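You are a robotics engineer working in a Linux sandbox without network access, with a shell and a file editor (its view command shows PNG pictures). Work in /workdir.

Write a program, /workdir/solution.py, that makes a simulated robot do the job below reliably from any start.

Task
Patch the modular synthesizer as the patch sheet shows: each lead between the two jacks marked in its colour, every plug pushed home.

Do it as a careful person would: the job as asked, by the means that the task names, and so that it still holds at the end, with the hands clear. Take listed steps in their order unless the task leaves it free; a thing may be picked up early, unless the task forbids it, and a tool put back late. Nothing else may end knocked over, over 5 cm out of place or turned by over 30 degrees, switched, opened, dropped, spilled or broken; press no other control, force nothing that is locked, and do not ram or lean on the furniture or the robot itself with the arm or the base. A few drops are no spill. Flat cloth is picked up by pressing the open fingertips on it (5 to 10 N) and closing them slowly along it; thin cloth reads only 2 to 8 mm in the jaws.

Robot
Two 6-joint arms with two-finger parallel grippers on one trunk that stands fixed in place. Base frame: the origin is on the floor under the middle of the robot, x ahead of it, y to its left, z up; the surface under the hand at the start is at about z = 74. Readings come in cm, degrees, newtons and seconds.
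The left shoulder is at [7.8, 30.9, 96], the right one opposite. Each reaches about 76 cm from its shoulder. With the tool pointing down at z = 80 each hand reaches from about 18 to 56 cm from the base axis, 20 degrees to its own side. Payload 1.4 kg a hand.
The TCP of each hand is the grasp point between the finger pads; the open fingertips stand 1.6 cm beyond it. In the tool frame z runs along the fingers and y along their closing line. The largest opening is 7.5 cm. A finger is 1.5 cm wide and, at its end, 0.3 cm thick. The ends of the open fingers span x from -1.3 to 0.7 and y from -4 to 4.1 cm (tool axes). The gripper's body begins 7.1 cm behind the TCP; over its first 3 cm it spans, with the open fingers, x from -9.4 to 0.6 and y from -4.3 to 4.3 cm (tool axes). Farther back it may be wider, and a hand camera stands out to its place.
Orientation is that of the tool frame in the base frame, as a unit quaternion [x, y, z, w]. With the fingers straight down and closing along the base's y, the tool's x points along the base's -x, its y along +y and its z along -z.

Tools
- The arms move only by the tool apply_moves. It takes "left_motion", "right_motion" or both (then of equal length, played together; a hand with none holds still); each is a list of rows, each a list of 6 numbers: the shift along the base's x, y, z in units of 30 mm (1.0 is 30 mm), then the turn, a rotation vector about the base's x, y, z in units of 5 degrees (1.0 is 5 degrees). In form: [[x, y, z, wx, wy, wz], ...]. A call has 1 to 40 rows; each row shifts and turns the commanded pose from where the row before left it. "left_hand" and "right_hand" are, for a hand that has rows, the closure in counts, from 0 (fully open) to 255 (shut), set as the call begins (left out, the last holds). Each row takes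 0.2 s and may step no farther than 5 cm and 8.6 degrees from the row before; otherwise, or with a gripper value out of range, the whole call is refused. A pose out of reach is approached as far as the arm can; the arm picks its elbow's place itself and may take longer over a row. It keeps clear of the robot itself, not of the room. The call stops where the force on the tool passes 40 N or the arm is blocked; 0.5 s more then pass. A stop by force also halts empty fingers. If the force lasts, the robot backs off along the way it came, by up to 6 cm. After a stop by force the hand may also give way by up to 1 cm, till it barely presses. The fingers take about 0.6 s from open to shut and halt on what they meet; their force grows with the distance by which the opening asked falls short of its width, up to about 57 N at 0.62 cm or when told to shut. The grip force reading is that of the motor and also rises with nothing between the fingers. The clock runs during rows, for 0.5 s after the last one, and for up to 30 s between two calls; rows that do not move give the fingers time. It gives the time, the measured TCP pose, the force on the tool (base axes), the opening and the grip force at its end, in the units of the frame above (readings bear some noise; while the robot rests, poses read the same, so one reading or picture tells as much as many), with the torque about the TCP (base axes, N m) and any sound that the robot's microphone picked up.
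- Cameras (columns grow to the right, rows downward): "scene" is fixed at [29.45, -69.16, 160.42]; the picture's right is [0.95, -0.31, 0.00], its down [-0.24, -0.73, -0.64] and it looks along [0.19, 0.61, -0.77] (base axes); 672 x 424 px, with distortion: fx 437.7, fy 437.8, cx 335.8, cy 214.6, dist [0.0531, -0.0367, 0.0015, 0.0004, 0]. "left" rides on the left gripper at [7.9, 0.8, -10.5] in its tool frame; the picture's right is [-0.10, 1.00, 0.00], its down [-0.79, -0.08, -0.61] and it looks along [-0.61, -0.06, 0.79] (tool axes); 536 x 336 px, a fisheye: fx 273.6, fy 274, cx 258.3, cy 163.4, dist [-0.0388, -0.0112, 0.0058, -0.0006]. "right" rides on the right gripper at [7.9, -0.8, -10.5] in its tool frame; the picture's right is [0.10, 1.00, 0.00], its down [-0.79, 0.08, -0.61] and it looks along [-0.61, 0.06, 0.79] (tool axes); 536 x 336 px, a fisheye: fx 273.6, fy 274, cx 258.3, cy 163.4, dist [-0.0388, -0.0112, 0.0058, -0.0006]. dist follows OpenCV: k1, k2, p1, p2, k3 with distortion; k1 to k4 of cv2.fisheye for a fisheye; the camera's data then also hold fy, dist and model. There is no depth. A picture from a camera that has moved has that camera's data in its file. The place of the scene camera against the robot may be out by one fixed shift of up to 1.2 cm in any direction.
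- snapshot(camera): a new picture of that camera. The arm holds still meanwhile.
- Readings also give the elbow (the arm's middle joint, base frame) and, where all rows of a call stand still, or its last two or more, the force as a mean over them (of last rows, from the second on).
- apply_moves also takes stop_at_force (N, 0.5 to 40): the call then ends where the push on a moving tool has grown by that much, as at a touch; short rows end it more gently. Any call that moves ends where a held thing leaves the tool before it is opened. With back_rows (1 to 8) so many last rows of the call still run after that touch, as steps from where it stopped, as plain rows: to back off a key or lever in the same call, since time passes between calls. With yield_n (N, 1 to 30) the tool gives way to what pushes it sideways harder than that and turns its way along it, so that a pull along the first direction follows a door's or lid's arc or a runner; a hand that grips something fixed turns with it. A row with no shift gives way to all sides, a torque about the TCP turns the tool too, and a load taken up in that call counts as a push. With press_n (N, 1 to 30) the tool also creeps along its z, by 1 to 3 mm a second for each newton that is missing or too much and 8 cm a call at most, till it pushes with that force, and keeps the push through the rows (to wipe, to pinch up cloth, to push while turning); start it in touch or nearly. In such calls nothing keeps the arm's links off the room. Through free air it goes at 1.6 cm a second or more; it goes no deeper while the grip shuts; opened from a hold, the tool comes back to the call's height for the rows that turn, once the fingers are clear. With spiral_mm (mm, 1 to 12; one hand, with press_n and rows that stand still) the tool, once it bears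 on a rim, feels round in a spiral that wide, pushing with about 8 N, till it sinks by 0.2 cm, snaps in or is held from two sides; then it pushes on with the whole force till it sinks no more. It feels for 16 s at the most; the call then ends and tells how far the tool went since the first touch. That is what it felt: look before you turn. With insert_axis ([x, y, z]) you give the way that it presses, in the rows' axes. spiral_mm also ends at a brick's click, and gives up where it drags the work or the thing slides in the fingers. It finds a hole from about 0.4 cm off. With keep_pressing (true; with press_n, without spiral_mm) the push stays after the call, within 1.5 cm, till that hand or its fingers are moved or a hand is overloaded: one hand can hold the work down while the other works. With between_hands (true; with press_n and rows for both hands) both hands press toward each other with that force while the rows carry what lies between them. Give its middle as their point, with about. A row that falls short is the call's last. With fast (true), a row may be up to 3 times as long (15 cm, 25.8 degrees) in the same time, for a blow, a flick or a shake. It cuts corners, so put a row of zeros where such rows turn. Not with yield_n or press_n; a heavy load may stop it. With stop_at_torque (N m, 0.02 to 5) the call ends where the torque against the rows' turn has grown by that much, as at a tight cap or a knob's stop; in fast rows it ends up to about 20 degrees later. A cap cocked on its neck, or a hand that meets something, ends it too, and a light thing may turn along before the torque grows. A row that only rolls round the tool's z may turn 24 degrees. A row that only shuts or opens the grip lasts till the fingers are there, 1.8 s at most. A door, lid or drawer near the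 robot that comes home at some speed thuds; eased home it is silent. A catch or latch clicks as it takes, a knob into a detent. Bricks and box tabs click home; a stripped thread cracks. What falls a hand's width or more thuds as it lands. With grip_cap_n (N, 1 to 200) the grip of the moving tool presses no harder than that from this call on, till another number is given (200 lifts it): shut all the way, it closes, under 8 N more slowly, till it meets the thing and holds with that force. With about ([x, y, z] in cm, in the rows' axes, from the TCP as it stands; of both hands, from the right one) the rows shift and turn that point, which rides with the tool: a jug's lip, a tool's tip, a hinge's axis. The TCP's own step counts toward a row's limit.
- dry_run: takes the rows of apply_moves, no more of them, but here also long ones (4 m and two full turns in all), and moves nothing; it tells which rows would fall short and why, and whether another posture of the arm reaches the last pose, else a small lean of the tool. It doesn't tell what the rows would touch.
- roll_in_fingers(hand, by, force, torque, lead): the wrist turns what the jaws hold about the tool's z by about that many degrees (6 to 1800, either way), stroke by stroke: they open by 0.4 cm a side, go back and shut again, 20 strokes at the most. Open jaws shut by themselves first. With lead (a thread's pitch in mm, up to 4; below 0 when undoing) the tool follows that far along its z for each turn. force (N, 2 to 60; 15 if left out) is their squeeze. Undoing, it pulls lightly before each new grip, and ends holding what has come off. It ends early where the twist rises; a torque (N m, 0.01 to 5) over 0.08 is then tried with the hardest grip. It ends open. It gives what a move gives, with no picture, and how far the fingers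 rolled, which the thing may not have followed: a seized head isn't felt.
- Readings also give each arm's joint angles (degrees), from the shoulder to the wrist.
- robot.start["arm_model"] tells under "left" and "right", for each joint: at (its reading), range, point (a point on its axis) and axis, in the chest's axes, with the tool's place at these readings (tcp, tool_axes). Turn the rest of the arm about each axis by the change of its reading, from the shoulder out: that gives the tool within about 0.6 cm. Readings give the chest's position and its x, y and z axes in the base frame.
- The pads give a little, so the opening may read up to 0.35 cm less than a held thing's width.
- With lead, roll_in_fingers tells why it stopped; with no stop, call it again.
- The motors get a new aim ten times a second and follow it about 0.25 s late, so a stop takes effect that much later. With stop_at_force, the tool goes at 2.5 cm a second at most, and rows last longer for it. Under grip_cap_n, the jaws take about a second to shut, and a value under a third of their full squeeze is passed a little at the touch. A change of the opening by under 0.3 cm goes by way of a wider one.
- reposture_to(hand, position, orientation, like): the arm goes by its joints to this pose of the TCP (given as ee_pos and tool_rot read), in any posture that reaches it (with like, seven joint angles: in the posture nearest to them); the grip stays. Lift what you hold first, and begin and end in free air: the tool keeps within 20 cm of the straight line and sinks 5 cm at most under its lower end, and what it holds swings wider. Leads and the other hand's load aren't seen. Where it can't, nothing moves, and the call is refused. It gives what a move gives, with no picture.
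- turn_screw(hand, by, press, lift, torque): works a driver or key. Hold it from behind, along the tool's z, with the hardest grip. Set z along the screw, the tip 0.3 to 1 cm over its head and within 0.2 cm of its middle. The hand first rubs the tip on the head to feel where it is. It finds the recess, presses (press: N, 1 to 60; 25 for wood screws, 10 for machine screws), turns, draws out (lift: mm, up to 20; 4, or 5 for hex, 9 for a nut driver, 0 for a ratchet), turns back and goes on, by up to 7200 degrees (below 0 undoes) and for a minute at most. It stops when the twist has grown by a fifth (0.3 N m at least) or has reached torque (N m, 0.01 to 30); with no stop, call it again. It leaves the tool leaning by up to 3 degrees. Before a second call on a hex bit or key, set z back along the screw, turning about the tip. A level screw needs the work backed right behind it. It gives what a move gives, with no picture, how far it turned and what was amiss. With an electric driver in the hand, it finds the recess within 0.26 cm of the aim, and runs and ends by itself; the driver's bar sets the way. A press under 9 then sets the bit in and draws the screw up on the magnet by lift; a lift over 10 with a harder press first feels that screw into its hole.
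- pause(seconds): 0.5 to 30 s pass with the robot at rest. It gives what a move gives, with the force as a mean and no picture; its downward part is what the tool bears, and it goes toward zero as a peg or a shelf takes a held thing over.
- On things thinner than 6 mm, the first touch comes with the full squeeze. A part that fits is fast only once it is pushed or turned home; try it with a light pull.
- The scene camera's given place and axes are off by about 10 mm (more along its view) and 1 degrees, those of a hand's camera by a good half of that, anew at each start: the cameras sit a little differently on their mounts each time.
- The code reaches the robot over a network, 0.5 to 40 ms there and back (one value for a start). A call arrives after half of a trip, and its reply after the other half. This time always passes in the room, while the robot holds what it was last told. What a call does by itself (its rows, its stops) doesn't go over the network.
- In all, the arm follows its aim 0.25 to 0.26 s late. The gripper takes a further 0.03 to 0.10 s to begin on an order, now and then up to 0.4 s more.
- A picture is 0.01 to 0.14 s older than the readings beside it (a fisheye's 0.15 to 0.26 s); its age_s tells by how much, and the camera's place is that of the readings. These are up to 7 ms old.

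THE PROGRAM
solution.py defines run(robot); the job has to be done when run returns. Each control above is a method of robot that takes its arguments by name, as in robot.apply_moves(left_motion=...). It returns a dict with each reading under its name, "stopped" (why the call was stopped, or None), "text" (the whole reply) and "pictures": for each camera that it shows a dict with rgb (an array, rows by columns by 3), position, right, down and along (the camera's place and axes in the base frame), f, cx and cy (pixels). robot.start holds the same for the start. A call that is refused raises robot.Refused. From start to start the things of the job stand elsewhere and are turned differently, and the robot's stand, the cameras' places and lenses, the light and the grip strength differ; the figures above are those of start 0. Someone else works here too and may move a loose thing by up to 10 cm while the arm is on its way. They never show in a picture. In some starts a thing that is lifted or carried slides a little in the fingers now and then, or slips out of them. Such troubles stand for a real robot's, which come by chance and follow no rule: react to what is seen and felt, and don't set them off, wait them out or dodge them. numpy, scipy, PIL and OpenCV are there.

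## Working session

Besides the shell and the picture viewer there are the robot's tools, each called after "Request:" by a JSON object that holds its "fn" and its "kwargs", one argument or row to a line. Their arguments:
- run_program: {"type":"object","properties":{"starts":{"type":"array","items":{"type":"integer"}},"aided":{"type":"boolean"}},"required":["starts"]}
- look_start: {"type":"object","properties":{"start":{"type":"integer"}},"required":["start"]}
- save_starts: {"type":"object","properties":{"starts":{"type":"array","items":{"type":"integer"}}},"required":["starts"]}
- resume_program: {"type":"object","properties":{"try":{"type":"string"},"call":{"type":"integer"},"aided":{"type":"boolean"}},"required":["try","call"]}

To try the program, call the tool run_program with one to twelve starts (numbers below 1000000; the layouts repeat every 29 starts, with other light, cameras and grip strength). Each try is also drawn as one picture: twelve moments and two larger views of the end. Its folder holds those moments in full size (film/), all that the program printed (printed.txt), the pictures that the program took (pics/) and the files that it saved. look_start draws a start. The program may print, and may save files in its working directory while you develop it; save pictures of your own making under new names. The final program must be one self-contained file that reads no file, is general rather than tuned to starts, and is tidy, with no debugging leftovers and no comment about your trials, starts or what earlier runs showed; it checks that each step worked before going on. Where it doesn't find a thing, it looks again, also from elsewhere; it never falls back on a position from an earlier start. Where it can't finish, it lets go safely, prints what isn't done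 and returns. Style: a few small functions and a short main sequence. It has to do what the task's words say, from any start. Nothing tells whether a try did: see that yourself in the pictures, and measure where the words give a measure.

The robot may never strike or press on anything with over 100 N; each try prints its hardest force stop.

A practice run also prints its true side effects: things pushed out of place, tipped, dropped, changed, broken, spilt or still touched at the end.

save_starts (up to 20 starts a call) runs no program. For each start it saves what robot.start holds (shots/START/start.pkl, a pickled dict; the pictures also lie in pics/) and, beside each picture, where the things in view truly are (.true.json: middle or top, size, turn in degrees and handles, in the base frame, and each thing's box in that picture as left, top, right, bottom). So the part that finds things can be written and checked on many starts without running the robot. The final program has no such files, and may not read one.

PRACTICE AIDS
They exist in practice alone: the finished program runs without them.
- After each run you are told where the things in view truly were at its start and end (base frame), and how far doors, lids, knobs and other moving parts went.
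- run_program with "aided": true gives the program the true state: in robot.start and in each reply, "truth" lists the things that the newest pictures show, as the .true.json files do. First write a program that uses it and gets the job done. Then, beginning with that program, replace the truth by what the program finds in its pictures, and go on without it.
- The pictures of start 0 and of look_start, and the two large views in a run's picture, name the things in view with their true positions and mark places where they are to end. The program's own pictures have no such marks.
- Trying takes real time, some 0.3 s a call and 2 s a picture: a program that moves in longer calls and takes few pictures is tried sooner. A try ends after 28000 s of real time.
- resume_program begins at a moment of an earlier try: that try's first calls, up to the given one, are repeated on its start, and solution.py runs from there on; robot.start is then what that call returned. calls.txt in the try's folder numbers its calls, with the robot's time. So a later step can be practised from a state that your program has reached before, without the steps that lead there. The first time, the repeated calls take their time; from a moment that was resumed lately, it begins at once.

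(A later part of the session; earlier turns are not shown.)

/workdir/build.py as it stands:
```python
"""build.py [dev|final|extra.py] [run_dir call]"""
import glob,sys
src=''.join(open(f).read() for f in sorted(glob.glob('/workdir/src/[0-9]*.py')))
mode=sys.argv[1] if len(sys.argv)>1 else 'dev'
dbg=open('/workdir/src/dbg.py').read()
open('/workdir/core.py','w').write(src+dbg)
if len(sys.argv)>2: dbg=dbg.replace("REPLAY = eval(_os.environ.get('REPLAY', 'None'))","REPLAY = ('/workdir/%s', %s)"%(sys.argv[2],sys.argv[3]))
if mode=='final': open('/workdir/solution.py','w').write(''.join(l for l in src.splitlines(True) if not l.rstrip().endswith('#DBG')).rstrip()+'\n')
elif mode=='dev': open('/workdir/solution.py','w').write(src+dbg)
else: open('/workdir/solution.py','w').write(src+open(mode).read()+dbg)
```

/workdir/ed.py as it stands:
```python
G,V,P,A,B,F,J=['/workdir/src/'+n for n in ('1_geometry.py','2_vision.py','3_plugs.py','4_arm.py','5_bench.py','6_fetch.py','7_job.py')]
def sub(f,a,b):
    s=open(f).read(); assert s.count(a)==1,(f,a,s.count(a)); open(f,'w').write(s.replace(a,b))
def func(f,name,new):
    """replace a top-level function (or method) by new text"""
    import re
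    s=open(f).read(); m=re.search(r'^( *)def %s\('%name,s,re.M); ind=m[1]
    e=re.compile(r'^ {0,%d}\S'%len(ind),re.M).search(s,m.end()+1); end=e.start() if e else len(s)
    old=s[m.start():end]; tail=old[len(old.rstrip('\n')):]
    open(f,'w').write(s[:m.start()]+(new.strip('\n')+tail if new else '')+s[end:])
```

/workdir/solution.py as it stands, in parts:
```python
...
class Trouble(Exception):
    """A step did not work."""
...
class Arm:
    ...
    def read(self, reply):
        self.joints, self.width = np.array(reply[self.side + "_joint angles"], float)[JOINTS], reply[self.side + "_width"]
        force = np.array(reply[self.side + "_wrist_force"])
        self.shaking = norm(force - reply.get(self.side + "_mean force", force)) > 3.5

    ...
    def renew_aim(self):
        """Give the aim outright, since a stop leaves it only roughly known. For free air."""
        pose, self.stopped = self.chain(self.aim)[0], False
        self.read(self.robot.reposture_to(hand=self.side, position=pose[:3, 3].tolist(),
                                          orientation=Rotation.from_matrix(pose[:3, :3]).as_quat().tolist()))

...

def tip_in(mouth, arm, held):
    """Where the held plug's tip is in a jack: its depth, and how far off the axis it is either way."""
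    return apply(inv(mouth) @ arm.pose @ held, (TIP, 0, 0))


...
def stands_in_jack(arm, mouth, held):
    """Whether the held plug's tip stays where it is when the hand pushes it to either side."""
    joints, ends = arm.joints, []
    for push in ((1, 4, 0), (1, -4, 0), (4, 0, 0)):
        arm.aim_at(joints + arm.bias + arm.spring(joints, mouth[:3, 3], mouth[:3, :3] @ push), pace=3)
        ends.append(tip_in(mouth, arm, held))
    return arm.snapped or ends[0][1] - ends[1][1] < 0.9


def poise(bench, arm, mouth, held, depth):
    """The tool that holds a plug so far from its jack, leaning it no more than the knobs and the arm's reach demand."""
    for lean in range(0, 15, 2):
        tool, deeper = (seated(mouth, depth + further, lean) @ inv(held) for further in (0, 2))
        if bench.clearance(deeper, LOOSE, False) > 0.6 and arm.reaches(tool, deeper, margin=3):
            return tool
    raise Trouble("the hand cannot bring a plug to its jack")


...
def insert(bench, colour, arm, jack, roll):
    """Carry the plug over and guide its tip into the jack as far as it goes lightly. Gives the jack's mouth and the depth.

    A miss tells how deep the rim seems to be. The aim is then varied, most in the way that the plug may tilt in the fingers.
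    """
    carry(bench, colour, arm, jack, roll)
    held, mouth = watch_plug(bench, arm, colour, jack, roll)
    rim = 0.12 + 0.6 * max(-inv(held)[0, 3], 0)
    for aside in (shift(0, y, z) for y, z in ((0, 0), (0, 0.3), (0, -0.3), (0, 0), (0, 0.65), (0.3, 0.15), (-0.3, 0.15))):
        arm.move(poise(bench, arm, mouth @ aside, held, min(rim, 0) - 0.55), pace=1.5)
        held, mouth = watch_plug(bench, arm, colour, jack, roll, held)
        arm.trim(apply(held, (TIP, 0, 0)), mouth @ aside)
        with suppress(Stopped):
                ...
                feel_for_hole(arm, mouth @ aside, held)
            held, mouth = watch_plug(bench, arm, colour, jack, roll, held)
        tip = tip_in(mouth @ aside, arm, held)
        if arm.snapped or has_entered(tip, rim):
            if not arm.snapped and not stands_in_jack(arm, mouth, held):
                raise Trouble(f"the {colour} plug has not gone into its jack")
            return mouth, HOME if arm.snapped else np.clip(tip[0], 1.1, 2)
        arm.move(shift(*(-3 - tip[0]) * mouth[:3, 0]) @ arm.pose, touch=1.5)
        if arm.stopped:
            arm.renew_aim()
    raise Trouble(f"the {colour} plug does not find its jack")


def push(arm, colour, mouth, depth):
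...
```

View /workdir/tmp/m.png

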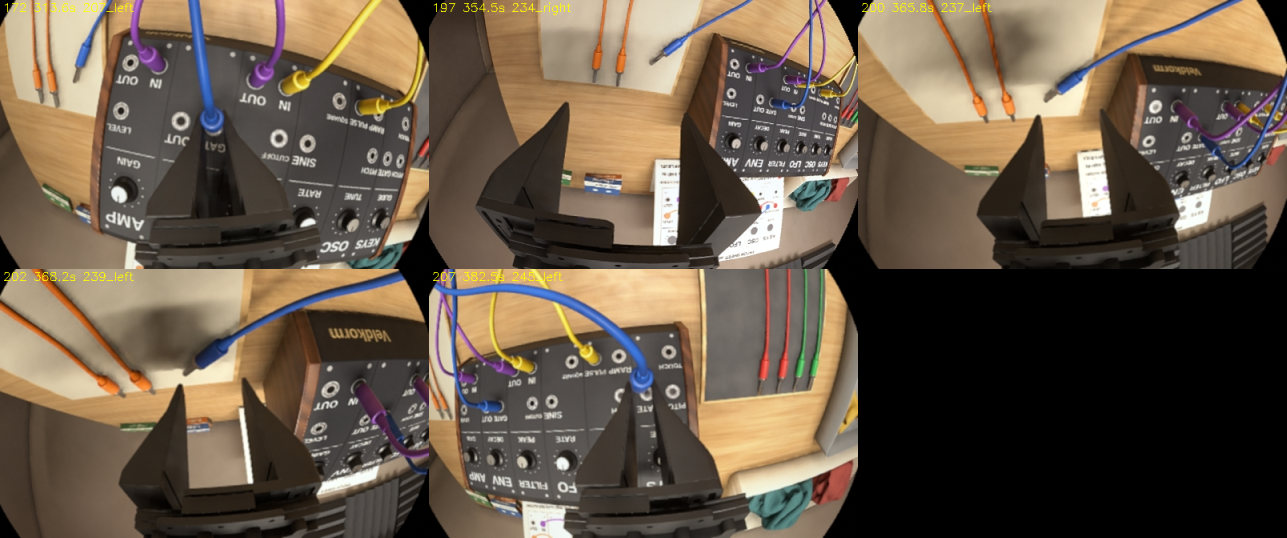

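```bash
cd /workdir && python3 - <<'E'
from ed import *
sub(J,'''    """Whether the held plug's tip stays where it is when the hand pushes it to either side."""''',
      '''    """Whether the held plug points into its jack, and its tip stays where it is when the hand pushes it to either side."""''')
sub(J,'''    return arm.snapped or ends[0][1] - ends[1][1] < 0.9''',
      '''    return arm.snapped or ends[0][1] - ends[1][1] < 0.9 and (arm.pose @ held)[:3, 0] @ mouth[:3, 0] > np.cos(np.radians(12))''')
sub(J,'''    for lean in range(0, 15, 2):''','''    for lean in range(0, 11, 2):''')
sub(J,'''def tip_in(mouth, arm, held):''','''def firmly_held(held):
    """Whether enough of the barrel is between the pads that a plug will not swivel or drop out when its tip is pushed about."""
    along, _, height = inv(held)[:3, 3]
    return along > -0.8 and height < 1.3


def tip_in(mouth, arm, held):''')
sub(J,'''        if arm.stopped:
            arm.renew_aim()
    raise Trouble(f"the {colour} plug does not find its jack")''','''        if arm.stopped:
            arm.renew_aim()
        if not firmly_held(held):
            break
    raise Trouble(f"the {colour} plug does not find its jack")''')
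sub(J,'''    A miss tells how deep the rim seems to be. The aim is then varied, most in the way that the plug may tilt in the fingers.
''','''    A miss tells how deep the rim seems to be. If the plug is firmly held, the aim is then varied, most in the way that it may tilt.
''')
E
cat > x14.py <<'E'


_stands, _luck = stands_in_jack, []
def stands_in_jack(arm, mouth, held):
    ok = _stands(arm, mouth, held)
    if not _luck:
        rng = np.random.default_rng(int(abs(arm.robot.start["left_ee_pos"][0] * 100 + arm.robot.start["right_ee_pos"][1] * 1000)))
        chosen = set(rng.choice(12, 4, replace=False).tolist())
        for k in range(12):
            _luck.extend([False, True] if k in chosen else [True])
        _luck.extend([True] * 100)
    if ok and not arm.snapped and not _luck.pop(0):
        dbg("FORCED")
        return False
    return ok
E
python3 build.py x14.py && python3 -c "import ast;ast.parse(open('solution.py').read())" && diff <(cat src_043/[0-9]*.py) <(cat src/[0-9]*.py); rm -rf src_045; cp -r src src_045
```

```text
1056a1057,1062
> def firmly_held(held):
>     """Whether enough of the barrel is between the pads that a plug will not swivel or drop out when its tip is pushed about."""
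>     along, _, height = inv(held)[:3, 3]
>     return along > -0.8 and height < 1.3
> 
> 
1082c1088
<     """Whether the held plug's tip stays where it is when the hand pushes it to either side."""
---
>     """Whether the held plug points into its jack, and its tip stays where it is when the hand pushes it to either side."""
1088c1094
<     return arm.snapped or ends[0][1] - ends[1][1] < 0.9
---
>     return arm.snapped or ends[0][1] - ends[1][1] < 0.9 and (arm.pose @ held)[:3, 0] @ mouth[:3, 0] > np.cos(np.radians(12))
1093c1099
<     for lean in range(0, 15, 2):
---
>     for lean in range(0, 11, 2):
1125c1131
<     A miss tells how deep the rim seems to be. The aim is then varied, most in the way that the plug may tilt in the fingers.
---
>     A miss tells how deep the rim seems to be. If the plug is firmly held, the aim is then varied, most in the way that it may tilt.
1149a1156,1157
>         if not firmly_held(held):
>             break
```

Request:
{"fn": "run_program", "kwargs": {
  "starts": [415,94,315,424,425,426,427,428,408,417,423,421],
  "aided": true
}}

```text
start 415: the program ran to its end; ended at 1054 s after 567 calls; force stops 0; side effects: none; picture: runs/045_start415/film.png
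truly, at the start (base frame, cm): red patch lead middle [35.6, 48.7, 75.2]; red plug middle [50.1, 51.0, 75.6], turned -89.0 degrees; red plug middle [50.2, 46.9, 75.6], turned -89.0 degrees; blue patch lead middle [36.7, -11.4, 75.2]; blue plug middle [51.4, -9.9, 75.6], turned -92.0 degrees; blue plug middle [51.2, -14.1, 75.6], turned -92.0 degrees; yellow patch lead middle [35.7, 40.3, 75.2]; yellow plug middle [50.3, 42.6, 75.6], turned -89.0 degrees; yellow plug middle [50.3, 38.5, 75.6], turned -89.0 degrees; green patch lead middle [35.4, 57.1, 75.2]; green plug middle [50.0, 59.5, 75.6], turned -89.0 degrees; green plug middle [50.1, 55.3, 75.6], turned -89.0 degrees; purple patch lead middle [36.1, -28.2, 75.2]; purple plug middle [50.8, -26.6, 75.6], turned -92.0 degrees; purple plug middle [50.7, -30.8, 75.6], turned -92.0 degrees; orange patch lead middle [36.4, -19.8, 75.2]
truly, at the end (base frame, cm): red patch lead middle [35.9, 27.7, 87.7]; red plug middle [47.6, 24.9, 83.4], turned -35.0 degrees; red plug middle [47.5, 30.7, 83.4], turned -84.0 degrees; blue patch lead middle [38.1, 17.6, 87.1]; blue plug middle [47.7, 7.5, 83.4], turned -114.0 degrees; blue plug middle [47.6, 27.8, 83.4], turned -94.0 degrees; yellow patch lead middle [32.6, 17.6, 83.4]; yellow plug middle [43.9, 13.3, 80.7], turned -63.0 degrees; yellow plug middle [43.8, 21.9, 80.7], turned -77.0 degrees; green patch lead middle [35.7, 14.2, 87.5]; green plug middle [47.6, 13.3, 83.4], turned -48.0 degrees; green plug middle [47.6, 16.2, 83.4], turned -71.0 degrees; purple patch lead middle [32.5, 6.0, 85.2]; purple plug middle [43.9, 1.7, 80.7], turned -108.0 degrees; purple plug middle [43.9, 10.3, 80.7], turned -116.0 degrees; orange patch lead middle [36.0, 2.0, 87.4]
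the yellow plug has not gone into its jack
the yellow plug has not gone into its jack
the blue plug has not gone into its jack
the red plug has not gone into its jack
Every lead is patched and home.
real time 1906 s, cpu 104 s

start 94: the program ran to its end; ended at 1051 s after 557 calls; force stops 0; side effects: none; picture: runs/045_start94/film.png
truly, at the start (base frame, cm): red patch lead middle [36.5, 54.0, 75.2]; red plug middle [51.1, 56.1, 75.6], turned -90.0 degrees; red plug middle [51.1, 51.9, 75.6], turned -90.0 degrees; blue patch lead middle [35.6, -5.6, 75.2]; blue plug middle [50.2, -3.6, 75.6], turned -90.0 degrees; blue plug middle [50.2, -7.8, 75.6], turned -90.0 degrees; yellow patch lead middle [36.5, 45.6, 75.2]; yellow plug middle [51.1, 47.7, 75.6], turned -90.0 degrees; yellow plug middle [51.1, 43.5, 75.6], turned -90.0 degrees; green patch lead middle [36.5, 62.4, 75.2]; green plug middle [51.1, 64.5, 75.6], turned -90.0 degrees; green plug middle [51.1, 60.3, 75.6], turned -90.0 degrees; purple patch lead middle [35.5, -22.4, 75.2]; purple plug middle [50.1, -20.4, 75.6], turned -90.0 degrees; purple plug middle [50.1, -24.6, 75.6], turned -90.0 degrees; orange patch lead middle [35.5, -14.0, 75.2]
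truly, at the end (base frame, cm): red patch lead middle [40.2, 34.3, 88.3]; red plug middle [51.8, 30.8, 83.4], turned -64.0 degrees; red plug middle [52.1, 36.5, 83.4], turned -101.0 degrees; blue patch lead middle [41.8, 23.7, 88.3]; blue plug middle [51.2, 13.4, 83.4], turned -77.0 degrees; blue plug middle [52.0, 33.6, 83.4], turned -128.0 degrees; yellow patch lead middle [36.3, 23.9, 86.4]; yellow plug middle [47.6, 19.3, 80.7], turned -58.0 degrees; yellow plug middle [48.0, 28.0, 80.7], turned -91.0 degrees; green patch lead middle [40.0, 23.2, 88.0]; green plug middle [51.4, 19.2, 83.4], turned -47.0 degrees; green plug middle [51.5, 22.1, 83.4], turned -82.0 degrees; purple patch lead middle [36.1, 12.5, 83.5]; purple plug middle [47.2, 7.7, 80.7], turned -134.0 degrees; purple plug middle [47.5, 16.4, 80.7], turned -132.0 degrees; orange patch lead middle [39.2, 7.6, 88.3]
the purple plug has not gone into its jack
the purple plug has not gone into its jack
the red plug has not gone into its jack
the green plug has not gone into its jack
Every lead is patched and home.
real time 1864 s, cpu 100 s

start 315: the program ran to its end; ended at 1046 s after 565 calls; force stops 0; side effects: none; picture: runs/045_start315/film.png
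truly, at the start (base frame, cm): red patch lead middle [36.5, 44.0, 75.2]; red plug middle [51.1, 46.1, 75.6], turned -90.0 degrees; red plug middle [51.1, 41.9, 75.6], turned -90.0 degrees; blue patch lead middle [36.5, -15.6, 75.2]; blue plug middle [51.1, -13.5, 75.6], turned -90.0 degrees; blue plug middle [51.1, -17.7, 75.6], turned -90.0 degrees; yellow patch lead middle [36.5, 35.6, 75.2]; yellow plug middle [51.1, 37.7, 75.6], turned -90.0 degrees; yellow plug middle [51.1, 33.5, 75.6], turned -90.0 degrees; green patch lead middle [36.5, 52.4, 75.2]; green plug middle [51.1, 54.5, 75.6], turned -90.0 degrees; green plug middle [51.1, 50.3, 75.6], turned -90.0 degrees; purple patch lead middle [36.5, -32.4, 75.2]; purple plug middle [51.1, -30.3, 75.6], turned -90.0 degrees; purple plug middle [51.1, -34.5, 75.6], turned -90.0 degrees; orange patch lead middle [36.5, -24.0, 75.2]
truly, at the end (base frame, cm): red patch lead middle [39.0, 20.8, 88.0]; red plug middle [50.9, 19.7, 83.4], turned -13.0 degrees; red plug middle [50.2, 25.4, 83.4], turned -80.0 degrees; blue patch lead middle [42.5, 11.2, 87.4]; blue plug middle [53.2, 2.5, 83.4], turned -132.0 degrees; blue plug middle [50.5, 22.6, 83.4], turned -72.0 degrees; yellow patch lead middle [36.8, 10.5, 84.4]; yellow plug middle [48.7, 7.7, 80.7], turned -30.0 degrees; yellow plug middle [47.5, 16.3, 80.7], turned -77.0 degrees; green patch lead middle [40.4, 9.5, 87.3]; green plug middle [52.4, 8.2, 83.4], turned -59.0 degrees; green plug middle [52.0, 11.1, 83.4], turned -62.0 degrees; purple patch lead middle [38.2, -0.6, 85.3]; purple plug middle [50.2, -3.8, 80.7], turned -110.0 degrees; purple plug middle [49.1, 4.8, 80.7], turned -145.0 degrees; orange patch lead middle [42.3, -3.6, 87.5]
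the yellow plug has not gone into its jack
the purple plug has not gone into its jack
the red plug has not gone into its jack
the green plug has not gone into its jack
Every lead is patched and home.
real time 1930 s, cpu 104 s

start 424: the program ran to its end; ended at 1201 s after 620 calls; force stops 0; side effects: none; picture: runs/045_start424/film.png
truly, at the start (base frame, cm): red patch lead middle [31.5, 49.0, 75.2]; red plug middle [46.1, 51.1, 75.6], turned -90.0 degrees; red plug middle [46.1, 46.9, 75.6], turned -90.0 degrees; blue patch lead middle [33.3, -12.0, 75.2]; blue plug middle [47.8, -9.6, 75.6], turned -89.0 degrees; blue plug middle [47.9, -13.8, 75.6], turned -89.0 degrees; yellow patch lead middle [31.5, 40.6, 75.2]; yellow plug middle [46.1, 42.7, 75.6], turned -90.0 degrees; yellow plug middle [46.1, 38.5, 75.6], turned -90.0 degrees; green patch lead middle [31.5, 57.4, 75.2]; green plug middle [46.1, 59.5, 75.6], turned -90.0 degrees; green plug middle [46.1, 55.3, 75.6], turned -90.0 degrees; purple patch lead middle [33.7, -28.8, 75.2]; purple plug middle [48.2, -26.4, 75.6], turned -89.0 degrees; purple plug middle [48.3, -30.6, 75.6], turned -89.0 degrees; orange patch lead middle [33.5, -20.4, 75.2]
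truly, at the end (base frame, cm): red patch lead middle [27.4, 26.9, 88.2]; red plug middle [39.2, 24.8, 83.4], turned -35.0 degrees; red plug middle [39.0, 30.6, 83.4], turned -84.0 degrees; blue patch lead middle [29.7, 17.0, 88.1]; blue plug middle [39.9, 7.4, 83.4], turned -110.0 degrees; blue plug middle [39.1, 27.7, 83.4], turned -108.0 degrees; yellow patch lead middle [24.4, 16.6, 86.6]; yellow plug middle [35.9, 13.1, 80.7], turned 120.0 degrees; yellow plug middle [35.6, 21.7, 80.7], turned -83.0 degrees; green patch lead middle [27.7, 15.8, 88.5]; green plug middle [39.6, 13.2, 83.4], turned -64.0 degrees; green plug middle [39.6, 16.1, 83.4], turned -90.0 degrees; purple patch lead middle [25.5, 5.5, 88.7]; purple plug middle [36.3, 1.5, 80.7], turned -92.0 degrees; purple plug middle [36.0, 10.1, 80.7], turned 58.0 degrees; orange patch lead middle [28.4, 1.8, 87.7]
the blue plug has not gone into its jack
the blue plug has not gone into its jack
the left arm stopped short
the orange plug has not gone into its jack
the green plug has not gone into its jack
Every lead is patched and home.
real time 2279 s, cpu 104 s

start 425: the program ran to its end; ended at 1159 s after 620 calls; force stops 0; side effects: none; picture: runs/045_start425/film.png
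truly, at the start (base frame, cm): red patch lead middle [32.2, 39.5, 75.2]; red plug middle [46.9, 41.0, 75.6], turned -92.0 degrees; red plug middle [46.7, 36.9, 75.6], turned -92.0 degrees; blue patch lead middle [33.7, -21.5, 75.2]; blue plug middle [48.2, -18.6, 75.6], turned -87.0 degrees; blue plug middle [48.4, -22.8, 75.6], turned -87.0 degrees; yellow patch lead middle [31.9, 31.1, 75.2]; yellow plug middle [46.6, 32.7, 75.6], turned -92.0 degrees; yellow plug middle [46.4, 28.5, 75.6], turned -92.0 degrees; green patch lead middle [32.5, 47.9, 75.2]; green plug middle [47.2, 49.4, 75.6], turned -92.0 degrees; green plug middle [47.0, 45.3, 75.6], turned -92.0 degrees; purple patch lead middle [34.6, -38.3, 75.2]; purple plug middle [49.0, -35.4, 75.6], turned -87.0 degrees; purple plug middle [49.2, -39.6, 75.6], turned -87.0 degrees; orange patch lead middle [34.1, -29.9, 75.2]
truly, at the end (base frame, cm): red patch lead middle [31.2, 17.1, 87.8]; red plug middle [43.0, 14.5, 83.4], turned -51.0 degrees; red plug middle [42.9, 20.3, 83.4], turned -89.0 degrees; blue patch lead middle [33.2, 6.9, 88.2]; blue plug middle [43.3, -2.9, 83.4], turned -88.0 degrees; blue plug middle [43.0, 17.4, 83.4], turned -148.0 degrees; yellow patch lead middle [28.0, 6.6, 86.6]; yellow plug middle [39.4, 2.8, 80.7], turned 97.0 degrees; yellow plug middle [39.2, 11.5, 80.8], turned -91.0 degrees; green patch lead middle [31.3, 5.5, 88.9]; green plug middle [43.2, 2.9, 83.4], turned -64.0 degrees; green plug middle [43.1, 5.8, 83.4], turned -97.0 degrees; purple patch lead middle [28.7, -4.3, 88.4]; purple plug middle [39.6, -8.8, 80.7], turned -94.0 degrees; purple plug middle [39.5, -0.1, 80.7], turned 78.0 degrees; orange patch lead middle [31.6, -8.8, 87.9]
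the yellow plug has not gone into its jack
the fingers missed the yellow plug
the blue plug has not gone into its jack
the red plug has not gone into its jack
the green plug has not gone into its jack
Every lead is patched and home.
real time 2144 s, cpu 115 s

start 426: the program ran to its end; ended at 1097 s after 585 calls; force stops 0; side effects: none; picture: runs/045_start426/film.png
truly, at the start (base frame, cm): red patch lead middle [36.9, 54.0, 75.2]; red plug middle [51.5, 56.1, 75.6], turned -90.0 degrees; red plug middle [51.5, 51.9, 75.6], turned -90.0 degrees; blue patch lead middle [36.5, -5.6, 75.2]; blue plug middle [51.1, -3.5, 75.6], turned -90.0 degrees; blue plug middle [51.1, -7.7, 75.6], turned -90.0 degrees; yellow patch lead middle [36.9, 45.6, 75.2]; yellow plug middle [51.5, 47.7, 75.6], turned -90.0 degrees; yellow plug middle [51.5, 43.5, 75.6], turned -90.0 degrees; green patch lead middle [36.9, 62.4, 75.2]; green plug middle [51.5, 64.5, 75.6], turned -90.0 degrees; green plug middle [51.5, 60.3, 75.6], turned -90.0 degrees; purple patch lead middle [36.5, -22.4, 75.2]; purple plug middle [51.1, -20.3, 75.6], turned -90.0 degrees; purple plug middle [51.1, -24.5, 75.6], turned -90.0 degrees; orange patch lead middle [36.5, -14.0, 75.2]
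truly, at the end (base frame, cm): red patch lead middle [37.0, 30.3, 88.9]; red plug middle [48.9, 29.6, 83.4], turned -29.0 degrees; red plug middle [48.1, 35.3, 83.4], turned -82.0 degrees; blue patch lead middle [40.1, 21.1, 88.5]; blue plug middle [51.0, 12.3, 83.4], turned -77.0 degrees; blue plug middle [48.5, 32.4, 83.4], turned -106.0 degrees; yellow patch lead middle [35.5, 19.7, 83.0]; yellow plug middle [46.6, 17.6, 80.7], turned -49.0 degrees; yellow plug middle [45.5, 26.2, 80.7], turned -3.0 degrees; green patch lead middle [38.3, 18.1, 89.1]; green plug middle [50.3, 18.1, 83.4], turned -50.0 degrees; green plug middle [49.9, 21.0, 83.4], turned -72.0 degrees; purple patch lead middle [36.1, 8.6, 85.3]; purple plug middle [48.0, 6.1, 80.7], turned -82.0 degrees; purple plug middle [46.9, 14.7, 80.7], turned -126.0 degrees; orange patch lead middle [40.1, 5.6, 87.4]
the yellow plug has not gone into its jack
the yellow plug has not gone into its jack
the purple plug has not gone into its jack
the purple plug has not gone into its jack
Every lead is patched and home.
real time 2028 s, cpu 106 s

start 427: the program ran to its end; ended at 996 s after 540 calls; force stops 0; side effects: none; picture: runs/045_start427/film.png
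truly, at the start (base frame, cm): red patch lead middle [31.3, 48.1, 75.2]; red plug middle [45.8, 50.4, 75.6], turned -89.0 degrees; red plug middle [45.9, 46.2, 75.6], turned -89.0 degrees; blue patch lead middle [33.2, -11.6, 75.2]; blue plug middle [47.9, -9.8, 75.6], turned -91.0 degrees; blue plug middle [47.8, -14.0, 75.6], turned -91.0 degrees; yellow patch lead middle [31.4, 39.7, 75.2]; yellow plug middle [45.9, 42.0, 75.6], turned -89.0 degrees; yellow plug middle [46.0, 37.8, 75.6], turned -89.0 degrees; green patch lead middle [31.2, 56.5, 75.2]; green plug middle [45.7, 58.8, 75.6], turned -89.0 degrees; green plug middle [45.8, 54.6, 75.6], turned -89.0 degrees; purple patch lead middle [32.8, -28.4, 75.2]; purple plug middle [47.5, -26.6, 75.6], turned -91.0 degrees; purple plug middle [47.4, -30.8, 75.6], turned -91.0 degrees; orange patch lead middle [33.0, -20.0, 75.2]
truly, at the end (base frame, cm): red patch lead middle [32.5, 27.8, 88.1]; red plug middle [44.1, 24.7, 83.4], turned -40.0 degrees; red plug middle [44.3, 30.4, 83.4], turned -97.0 degrees; blue patch lead middle [33.9, 17.6, 88.4]; blue plug middle [43.6, 7.3, 83.4], turned -94.0 degrees; blue plug middle [44.2, 27.5, 83.4], turned -130.0 degrees; yellow patch lead middle [28.6, 17.7, 85.4]; yellow plug middle [40.0, 13.2, 80.7], turned -55.0 degrees; yellow plug middle [40.2, 21.9, 80.7], turned -86.0 degrees; green patch lead middle [33.1, 11.6, 90.1]; green plug middle [43.8, 16.0, 83.4], turned -103.0 degrees; green plug middle [43.7, 13.1, 83.4], turned 64.0 degrees; purple patch lead middle [28.2, 6.2, 85.2]; purple plug middle [39.6, 1.6, 80.7], turned -104.0 degrees; purple plug middle [39.9, 10.3, 80.7], turned -150.0 degrees; orange patch lead middle [31.7, 1.7, 87.5]
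the yellow plug has not gone into its jack
the purple plug has not gone into its jack
the red plug has not gone into its jack
the green plug has not gone into its jack
Every lead is patched and home.
real time 1741 s, cpu 100 s

start 428: the program ran to its end; ended at 1167 s after 608 calls; force stops 0; side effects: sy amp knob was changed; picture: runs/045_start428/film.png
truly, at the start (base frame, cm): red patch lead middle [31.5, 59.0, 75.2]; red plug middle [46.1, 61.1, 75.6], turned -90.0 degrees; red plug middle [46.1, 56.9, 75.6], turned -90.0 degrees; blue patch lead middle [34.2, -0.2, 75.2]; blue plug middle [48.9, 1.5, 75.6], turned -91.0 degrees; blue plug middle [48.8, -2.7, 75.6], turned -91.0 degrees; yellow patch lead middle [31.5, 50.6, 75.2]; yellow plug middle [46.1, 52.7, 75.6], turned -90.0 degrees; yellow plug middle [46.1, 48.5, 75.6], turned -90.0 degrees; green patch lead middle [31.5, 67.4, 75.2]; green plug middle [46.1, 69.5, 75.6], turned -90.0 degrees; green plug middle [46.1, 65.3, 75.6], turned -90.0 degrees; purple patch lead middle [33.8, -17.0, 75.2]; purple plug middle [48.4, -15.3, 75.6], turned -91.0 degrees; purple plug middle [48.3, -19.5, 75.6], turned -91.0 degrees; orange patch lead middle [34.0, -8.6, 75.2]
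truly, at the end (base frame, cm): red patch lead middle [27.1, 36.5, 88.0]; red plug middle [38.8, 35.5, 83.5], turned 43.0 degrees; red plug middle [38.5, 41.2, 83.4], turned -87.0 degrees; blue patch lead middle [29.4, 27.6, 88.5]; blue plug middle [39.9, 18.1, 83.4], turned -97.0 degrees; blue plug middle [38.7, 38.3, 83.4], turned -140.0 degrees; yellow patch lead middle [24.4, 27.0, 87.2]; yellow plug middle [35.8, 23.7, 80.7], turned 127.0 degrees; yellow plug middle [35.3, 32.3, 80.7], turned -86.0 degrees; green patch lead middle [27.6, 26.5, 88.9]; green plug middle [39.5, 23.9, 83.4], turned -77.0 degrees; green plug middle [39.4, 26.8, 83.4], turned -87.0 degrees; purple patch lead middle [25.1, 16.1, 87.2]; purple plug middle [36.5, 12.1, 80.7], turned -108.0 degrees; purple plug middle [36.0, 20.7, 80.7], turned 101.0 degrees; orange patch lead middle [28.6, 12.4, 87.5]
the yellow plug has not gone into its jack
the blue plug has not gone into its jack
the red plug has not gone into its jack
the orange plug has not gone into its jack
Every lead is patched and home.
real time 2306 s, cpu 101 s

start 408: the program ran to its end; ended at 1320 s after 662 calls; force stops 0; side effects: sy yellow is still touched; sy orange is still touched; picture: runs/045_start408/film.png
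truly, at the start (base frame, cm): red patch lead middle [28.2, 48.4, 75.2]; red plug middle [42.7, 51.1, 75.6], turned -88.0 degrees; red plug middle [42.9, 46.9, 75.6], turned -88.0 degrees; blue patch lead middle [26.8, -12.9, 75.2]; blue plug middle [41.1, -9.3, 75.6], turned -84.0 degrees; blue plug middle [41.5, -13.5, 75.6], turned -84.0 degrees; yellow patch lead middle [28.5, 40.0, 75.2]; yellow plug middle [43.0, 42.7, 75.6], turned -88.0 degrees; yellow plug middle [43.2, 38.5, 75.6], turned -88.0 degrees; green patch lead middle [27.9, 56.8, 75.2]; green plug middle [42.4, 59.5, 75.6], turned -88.0 degrees; green plug middle [42.6, 55.3, 75.6], turned -88.0 degrees; purple patch lead middle [28.4, -29.6, 75.2]; purple plug middle [42.8, -26.1, 75.6], turned -84.0 degrees; purple plug middle [43.2, -30.2, 75.6], turned -84.0 degrees; orange patch lead middle [27.6, -21.3, 75.2]
truly, at the end (base frame, cm): red patch lead middle [22.7, 27.1, 88.1]; red plug middle [34.2, 24.7, 83.4], turned 77.0 degrees; red plug middle [34.4, 30.4, 83.4], turned -90.0 degrees; blue patch lead middle [24.0, 17.9, 88.7]; blue plug middle [33.3, 7.3, 83.4], turned -102.0 degrees; blue plug middle [34.3, 27.5, 83.4], turned 177.0 degrees; yellow patch lead middle [18.7, 18.4, 86.3]; yellow plug middle [30.3, 21.9, 80.7], turned -103.0 degrees; yellow plug middle [29.8, 13.3, 80.7], turned -9.0 degrees; green patch lead middle [22.3, 16.7, 90.2]; green plug middle [33.6, 13.1, 83.4], turned 51.0 degrees; green plug middle [33.7, 16.0, 83.4], turned -96.0 degrees; purple patch lead middle [18.8, 5.9, 88.7]; purple plug middle [29.3, 1.7, 80.7], turned -105.0 degrees; purple plug middle [29.7, 10.3, 80.7], turned 7.0 degrees; orange patch lead middle [21.3, 1.7, 87.7]
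the yellow plug has not gone into its jack
the purple plug has not gone into its jack
the orange plug has not gone into its jack
the red plug has not gone into its jack
Every lead is patched and home.
real time 3671 s, cpu 101 s

start 417: the program ran to its end; ended at 1130 s after 595 calls; force stops 0; side effects: none; picture: runs/045_start417/film.png
truly, at the start (base frame, cm): red patch lead middle [31.5, 39.0, 75.2]; red plug middle [46.1, 41.1, 75.6], turned -90.0 degrees; red plug middle [46.1, 36.9, 75.6], turned -90.0 degrees; blue patch lead middle [30.5, -22.3, 75.2]; blue plug middle [44.9, -19.1, 75.6], turned -85.0 degrees; blue plug middle [45.2, -23.3, 75.6], turned -85.0 degrees; yellow patch lead middle [31.5, 30.6, 75.2]; yellow plug middle [46.1, 32.7, 75.6], turned -90.0 degrees; yellow plug middle [46.1, 28.5, 75.6], turned -90.0 degrees; green patch lead middle [31.5, 47.4, 75.2]; green plug middle [46.1, 49.5, 75.6], turned -90.0 degrees; green plug middle [46.1, 45.3, 75.6], turned -90.0 degrees; purple patch lead middle [31.8, -39.1, 75.2]; purple plug middle [46.2, -35.8, 75.6], turned -85.0 degrees; purple plug middle [46.5, -40.0, 75.6], turned -85.0 degrees; orange patch lead middle [31.1, -30.7, 75.2]
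truly, at the end (base frame, cm): red patch lead middle [32.2, 16.4, 87.7]; red plug middle [44.0, 14.6, 83.4], turned -32.0 degrees; red plug middle [43.6, 20.4, 83.4], turned -77.0 degrees; blue patch lead middle [34.7, 6.5, 88.0]; blue plug middle [45.3, -2.7, 83.4], turned -85.0 degrees; blue plug middle [43.8, 17.5, 83.4], turned -147.0 degrees; yellow patch lead middle [29.3, 6.4, 85.4]; yellow plug middle [41.1, 2.8, 80.7], turned -61.0 degrees; yellow plug middle [40.5, 11.4, 80.7], turned -92.0 degrees; green patch lead middle [33.0, 5.6, 88.1]; green plug middle [44.9, 3.1, 83.4], turned -57.0 degrees; green plug middle [44.7, 5.9, 83.4], turned -70.0 degrees; purple patch lead middle [30.2, -5.4, 85.0]; purple plug middle [42.0, -8.8, 80.8], turned -99.0 degrees; purple plug middle [41.4, -0.2, 80.7], turned -126.0 degrees; orange patch lead middle [34.1, -9.3, 87.5]
the yellow plug has not gone into its jack
the purple plug has not gone into its jack
the blue plug has not gone into its jack
the right arm stopped short
the orange plug has not gone into its jack
Every lead is patched and home.
real time 2040 s, cpu 111 s

start 423: the program ran to its end; ended at 1138 s after 604 calls; force stops 0; side effects: none; picture: runs/045_start423/film.png
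truly, at the start (base frame, cm): red patch lead middle [37.7, 48.8, 75.2]; red plug middle [52.3, 51.0, 75.6], turned -89.0 degrees; red plug middle [52.3, 46.9, 75.6], turned -89.0 degrees; blue patch lead middle [34.6, -10.8, 75.2]; blue plug middle [49.2, -8.5, 75.6], turned -89.0 degrees; blue plug middle [49.3, -12.7, 75.6], turned -89.0 degrees; yellow patch lead middle [37.8, 40.4, 75.2]; yellow plug middle [52.4, 42.6, 75.6], turned -89.0 degrees; yellow plug middle [52.4, 38.4, 75.6], turned -89.0 degrees; green patch lead middle [37.6, 57.2, 75.2]; green plug middle [52.2, 59.4, 75.6], turned -89.0 degrees; green plug middle [52.3, 55.3, 75.6], turned -89.0 degrees; purple patch lead middle [34.9, -27.6, 75.2]; purple plug middle [49.4, -25.3, 75.6], turned -89.0 degrees; purple plug middle [49.5, -29.5, 75.6], turned -89.0 degrees; orange patch lead middle [34.7, -19.2, 75.2]
truly, at the end (base frame, cm): red patch lead middle [38.7, 26.3, 88.0]; red plug middle [50.7, 24.7, 83.4], turned -30.0 degrees; red plug middle [50.1, 30.4, 83.4], turned -96.0 degrees; blue patch lead middle [41.6, 16.3, 88.3]; blue plug middle [52.5, 7.4, 83.4], turned -59.0 degrees; blue plug middle [50.3, 27.5, 83.4], turned -108.0 degrees; yellow patch lead middle [36.2, 16.1, 86.0]; yellow plug middle [48.1, 12.8, 80.7], turned -83.0 degrees; yellow plug middle [47.2, 21.4, 80.7], turned -85.0 degrees; green patch lead middle [40.0, 15.4, 88.5]; green plug middle [51.9, 13.1, 83.4], turned -68.0 degrees; green plug middle [51.6, 16.0, 83.4], turned -62.0 degrees; purple patch lead middle [37.4, 4.4, 85.5]; purple plug middle [49.3, 1.2, 80.7], turned -91.0 degrees; purple plug middle [48.4, 9.8, 80.7], turned -152.0 degrees; orange patch lead middle [41.6, 0.3, 87.7]
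the purple plug has not gone into its jack
the orange plug has not gone into its jack
the red plug has not gone into its jack
the green plug has not gone into its jack
Every lead is patched and home.
real time 2075 s, cpu 107 s

start 421: the program ran to its end; ended at 1124 s after 605 calls; force stops 0; side effects: none; picture: runs/045_start421/film.png
truly, at the start (base frame, cm): red patch lead middle [31.5, 39.0, 75.2]; red plug middle [46.1, 41.1, 75.6], turned -90.0 degrees; red plug middle [46.1, 36.9, 75.6], turned -90.0 degrees; blue patch lead middle [34.4, -19.5, 75.2]; blue plug middle [49.0, -17.7, 75.6], turned -91.0 degrees; blue plug middle [48.9, -21.9, 75.6], turned -91.0 degrees; yellow patch lead middle [31.5, 30.6, 75.2]; yellow plug middle [46.1, 32.7, 75.6], turned -90.0 degrees; yellow plug middle [46.1, 28.5, 75.6], turned -90.0 degrees; green patch lead middle [31.5, 47.4, 75.2]; green plug middle [46.1, 49.5, 75.6], turned -90.0 degrees; green plug middle [46.1, 45.3, 75.6], turned -90.0 degrees; purple patch lead middle [34.0, -36.3, 75.2]; purple plug middle [48.7, -34.5, 75.6], turned -91.0 degrees; purple plug middle [48.6, -38.7, 75.6], turned -91.0 degrees; orange patch lead middle [34.2, -27.9, 75.2]
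truly, at the end (base frame, cm): red patch lead middle [30.9, 18.8, 88.1]; red plug middle [42.6, 15.7, 83.4], turned -55.0 degrees; red plug middle [42.6, 21.5, 83.4], turned -95.0 degrees; blue patch lead middle [32.8, 8.2, 88.4]; blue plug middle [42.6, -1.7, 83.4], turned -97.0 degrees; blue plug middle [42.6, 18.5, 83.4], turned -110.0 degrees; yellow patch lead middle [27.6, 7.9, 87.1]; yellow plug middle [38.8, 4.1, 80.7], turned 103.0 degrees; yellow plug middle [38.8, 12.8, 80.7], turned -84.0 degrees; green patch lead middle [30.8, 7.5, 88.7]; green plug middle [42.5, 4.1, 83.4], turned -89.0 degrees; green plug middle [42.6, 7.0, 83.4], turned -85.0 degrees; purple patch lead middle [27.4, -3.8, 85.5]; purple plug middle [38.8, 1.2, 80.7], turned -100.0 degrees; purple plug middle [38.8, -7.5, 80.7], turned -102.0 degrees; orange patch lead middle [30.8, -7.4, 87.9]
the purple plug has not gone into its jack
the blue plug has not gone into its jack
the red plug has not gone into its jack
the red plug has not gone into its jack
Every lead is patched and home.
real time 2090 s, cpu 100 s
```

```bash
cd /workdir; cat t101.py; echo; cat t30.py; for s in 424 417; do grep -n -B7 -A3 "stopped short" runs/045_start$s/dbg.txt | cut -c1-260; done
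```

```text
"""long moves: least height of the fingertips over the panel's area along the commanded path (away from both ends)"""
from t31 import *
import glob
from multiprocessing import Pool
def one(d):
    out=[]
    if '040_start326' in d: return out
    for n,b,a,P in paths(d):
        if len(P)<8: continue
        worst=(99,)
        for i,t in enumerate(P):
            if min(distance(t,P[0]),distance(t,P[-1]))<9: continue
            p=apply(inv(b.panel)@t,hand_points(a.width))
            over=(np.abs(p[:,0])<18.8)&(p[:,1]>-3)&(p[:,1]<18)
            if over.any(): worst=min(worst,(p[over,2].min(),i,len(P),t[:3,3].round(0).tolist(),p[over][p[over,2].argmin()].round(0).tolist()))
        if worst[0]<7: out.append((round(worst[0],1),d[5:],n,a.side,round(a.width,1),*worst[1:],P[-1][:3,3].round(0).tolist()))
    return out
if __name__=='__main__':
    ds=sorted(sum((glob.glob(g) for g in sys.argv[1:]),[]))
    for o in sorted(sum(Pool(2).map(one,ds),[]))[:45]: print(*o)

from core import *
import sys
from tools import mont
d=sys.argv[1]; K=int(sys.argv[2])
log,rec=load_run(d)
print({t['name'] for l in log if l[0]=='truth' for t in l[2]})
panel=[l[2]['panel'] for l in log if l[0]=='panel'][0]
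ims=[]
for l in log:
    if l[0] in('lookout','final','plug','held','regrip') and l[2].get('v') and int(sys.argv[3])<=l[1]<=int(sys.argv[4]):
        v=view_of(rec,l[2]['v'])
        x,y=np.meshgrid(np.arange(-2.5,2.5,.04),np.arange(2.5,-2.5,-.04))
        P=apply(panel,np.stack([x+KNOBS[K,0],y+11.9,0*x+1.6],-1))
        px=v.project(P).astype(np.float32)
        if not(20<px[60,60,0]<516 and 10<px[60,60,1]<326): continue
        im=cv2.remap(v.rgb,px,None,cv2.INTER_CUBIC)[:,:,::-1]; im=np.clip(255*(np.clip(im,0,255)/255)**.6,0,255).astype(np.uint8).copy()
        cv2.putText(im,str(l[1]),(2,12),0,.45,(0,255,255),1); ims.append(im)
mont(ims,'tmp/m.png',10)
457-[296] flanks 0.00 0.00
458-[297]   move left 8 [ 39.59 -10.77  77.7 ] err [-0.83  0.07  0.32] [ 2.18  0.53 -1.14] dq [-0.97  0.76  2.24 -3.55 -0.28 -1.08] qerr [ 0.94  0.22 -1.14  2.86  0.52 -0.42] F [ 0.3 -7.2  5.4] w 2.40
459-[298]   move left 5 [ 40.15 -10.67  77.51] err [-0.27  0.16  0.43] [ 1.34  0.09 -0.45] dq [-0.94  0.09  1.24 -3.27 -0.52  0.42] qerr [ 0.34 -0.09 -0.74  1.87  0.52 -0.32] F [ 0.6 -3.9  6. ] w 1.76
460-[300]   move left 16 [ 43.38 -17.07  78.24] err [ 0.34 -1.2   1.39] [-2.46 -1.79 -0.26] dq [ 0.    1.16  1.09 -2.24  0.    0.  ] qerr [ 0.39 -0.57 -1.25 -1.22  0.37 -0.05] F [ 2.1 -8.4  6. ] w 1.24
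461-[303]   marks 0
462-[303] laid 0.95 [ -1.19   0.46   0.26  -0.04  -0.17 -29.28]
463-[304]   !! apply_moves None ['left hand out of reach, approached as far as the arm can: row 1 (row 1: the arm is stretched; short by 0.0 cm and 3.0 degrees)']
464:[304] TROUBLE the left arm stopped short
465-[306]   move left 10 [ 39.39 -14.4   91.42] err [-0.99  2.12 -3.58] [-1.53  0.05 -1.52] dq [  0.01  -5.06 -15.94  17.94  -0.16  -1.58] qerr [ -0.33  -9.12  24.2  -14.13  -1.29   0.05] F [ 0.1  0.3 -3.7] w 3.77
466-[308]   move left 15 [30.88 20.48 99.44] err [-0.18 -0.14  0.44] [ 0.11 -0.02  0.09] dq [-43.29 -62.71  79.42   6.54 -25.5   32.54] qerr [ 0.49 -0.19 -0.82  1.06  0.2   0.56] F [ 4.6 -2.3  1.9] w 7.46
467-[309]   marks 27
439-[257]   move right 7 [ 42.01 -19.59  80.91] err [ 0.01 -0.04 -0.16] [-0.02  0.08 -0.19] dq [  5.73  11.23   6.36 -29.87   8.1   16.58] qerr [-0.03  0.37  0.04 -0.33  0.1   0.12] F [ 1.1 -1.5  4.2] w 4.16
440-[258]   marks 17
441-[258]   errors right [ 0.11  0.19  0.36  4.7   0.16 -2.33  2.29 -0.28 -0.07] miss [ 0.08  0.16  0.02  0.21 -0.24  0.03] chi 2.51
442-[258] plug 0.97 [ 43.06 -17.96  75.54] [ 0.    0.85 -0.  ] -24.40
443-[258] flanks 0.09 0.00
444-[259]   move right 11 [ 43.31 -18.68  76.47] err [0.18 0.04 0.13] [-0.06 -0.59 -0.12] dq [-0.    5.02  0.16 -5.18 -0.   -0.  ] qerr [ 0.12  0.05 -0.04 -0.53  0.37 -0.04] F [ 0.1 -1.   5. ] w 4.16
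445-[260]   !! apply_moves stopped in row 4 (right hand): the held thing left the tool; the commanded pose is now the measured one ['stopped in row 4 (right hand): the held thing left the tool; the commanded pose is now the measured one']
446:[260] TROUBLE the right arm stopped short
447-[262]   move right 13 [ 40.02 -18.83  94.94] err [ 0.01 -0.03 -0.06] [ 0.56 -0.39  0.21] dq [  0.   -23.56 -17.87  41.42   0.     0.  ] qerr [-0.35 -0.39  0.73 -0.97 -0.64 -0.13] F [ 0.4 -0.3 -4.2] w 2.45
448-[264]   move right 11 [ 24.83 -51.92  99.71] err [-0.17  0.08 -0.29] [ 0.25  0.17 -0.09] dq [-75.22  20.94 -41.94  63.9  -17.06 -38.51] qerr [-0.18 -0.14  0.84 -0.4  -0.04 -0.09] F [-3.5  6.5 -3.8] w 2.45
449-[265]   move left 16 [36.13 10.96 98.43] err [ 0.19  0.33 -0.57] [0.09 0.27 0.05] dq [ 79.23   9.66 -10.51  -2.88   7.25  53.57] qerr [-0.63  0.14  1.11 -1.02 -0.15 -0.57] F [-6.9  4.5 -4.4] w 7.50
```

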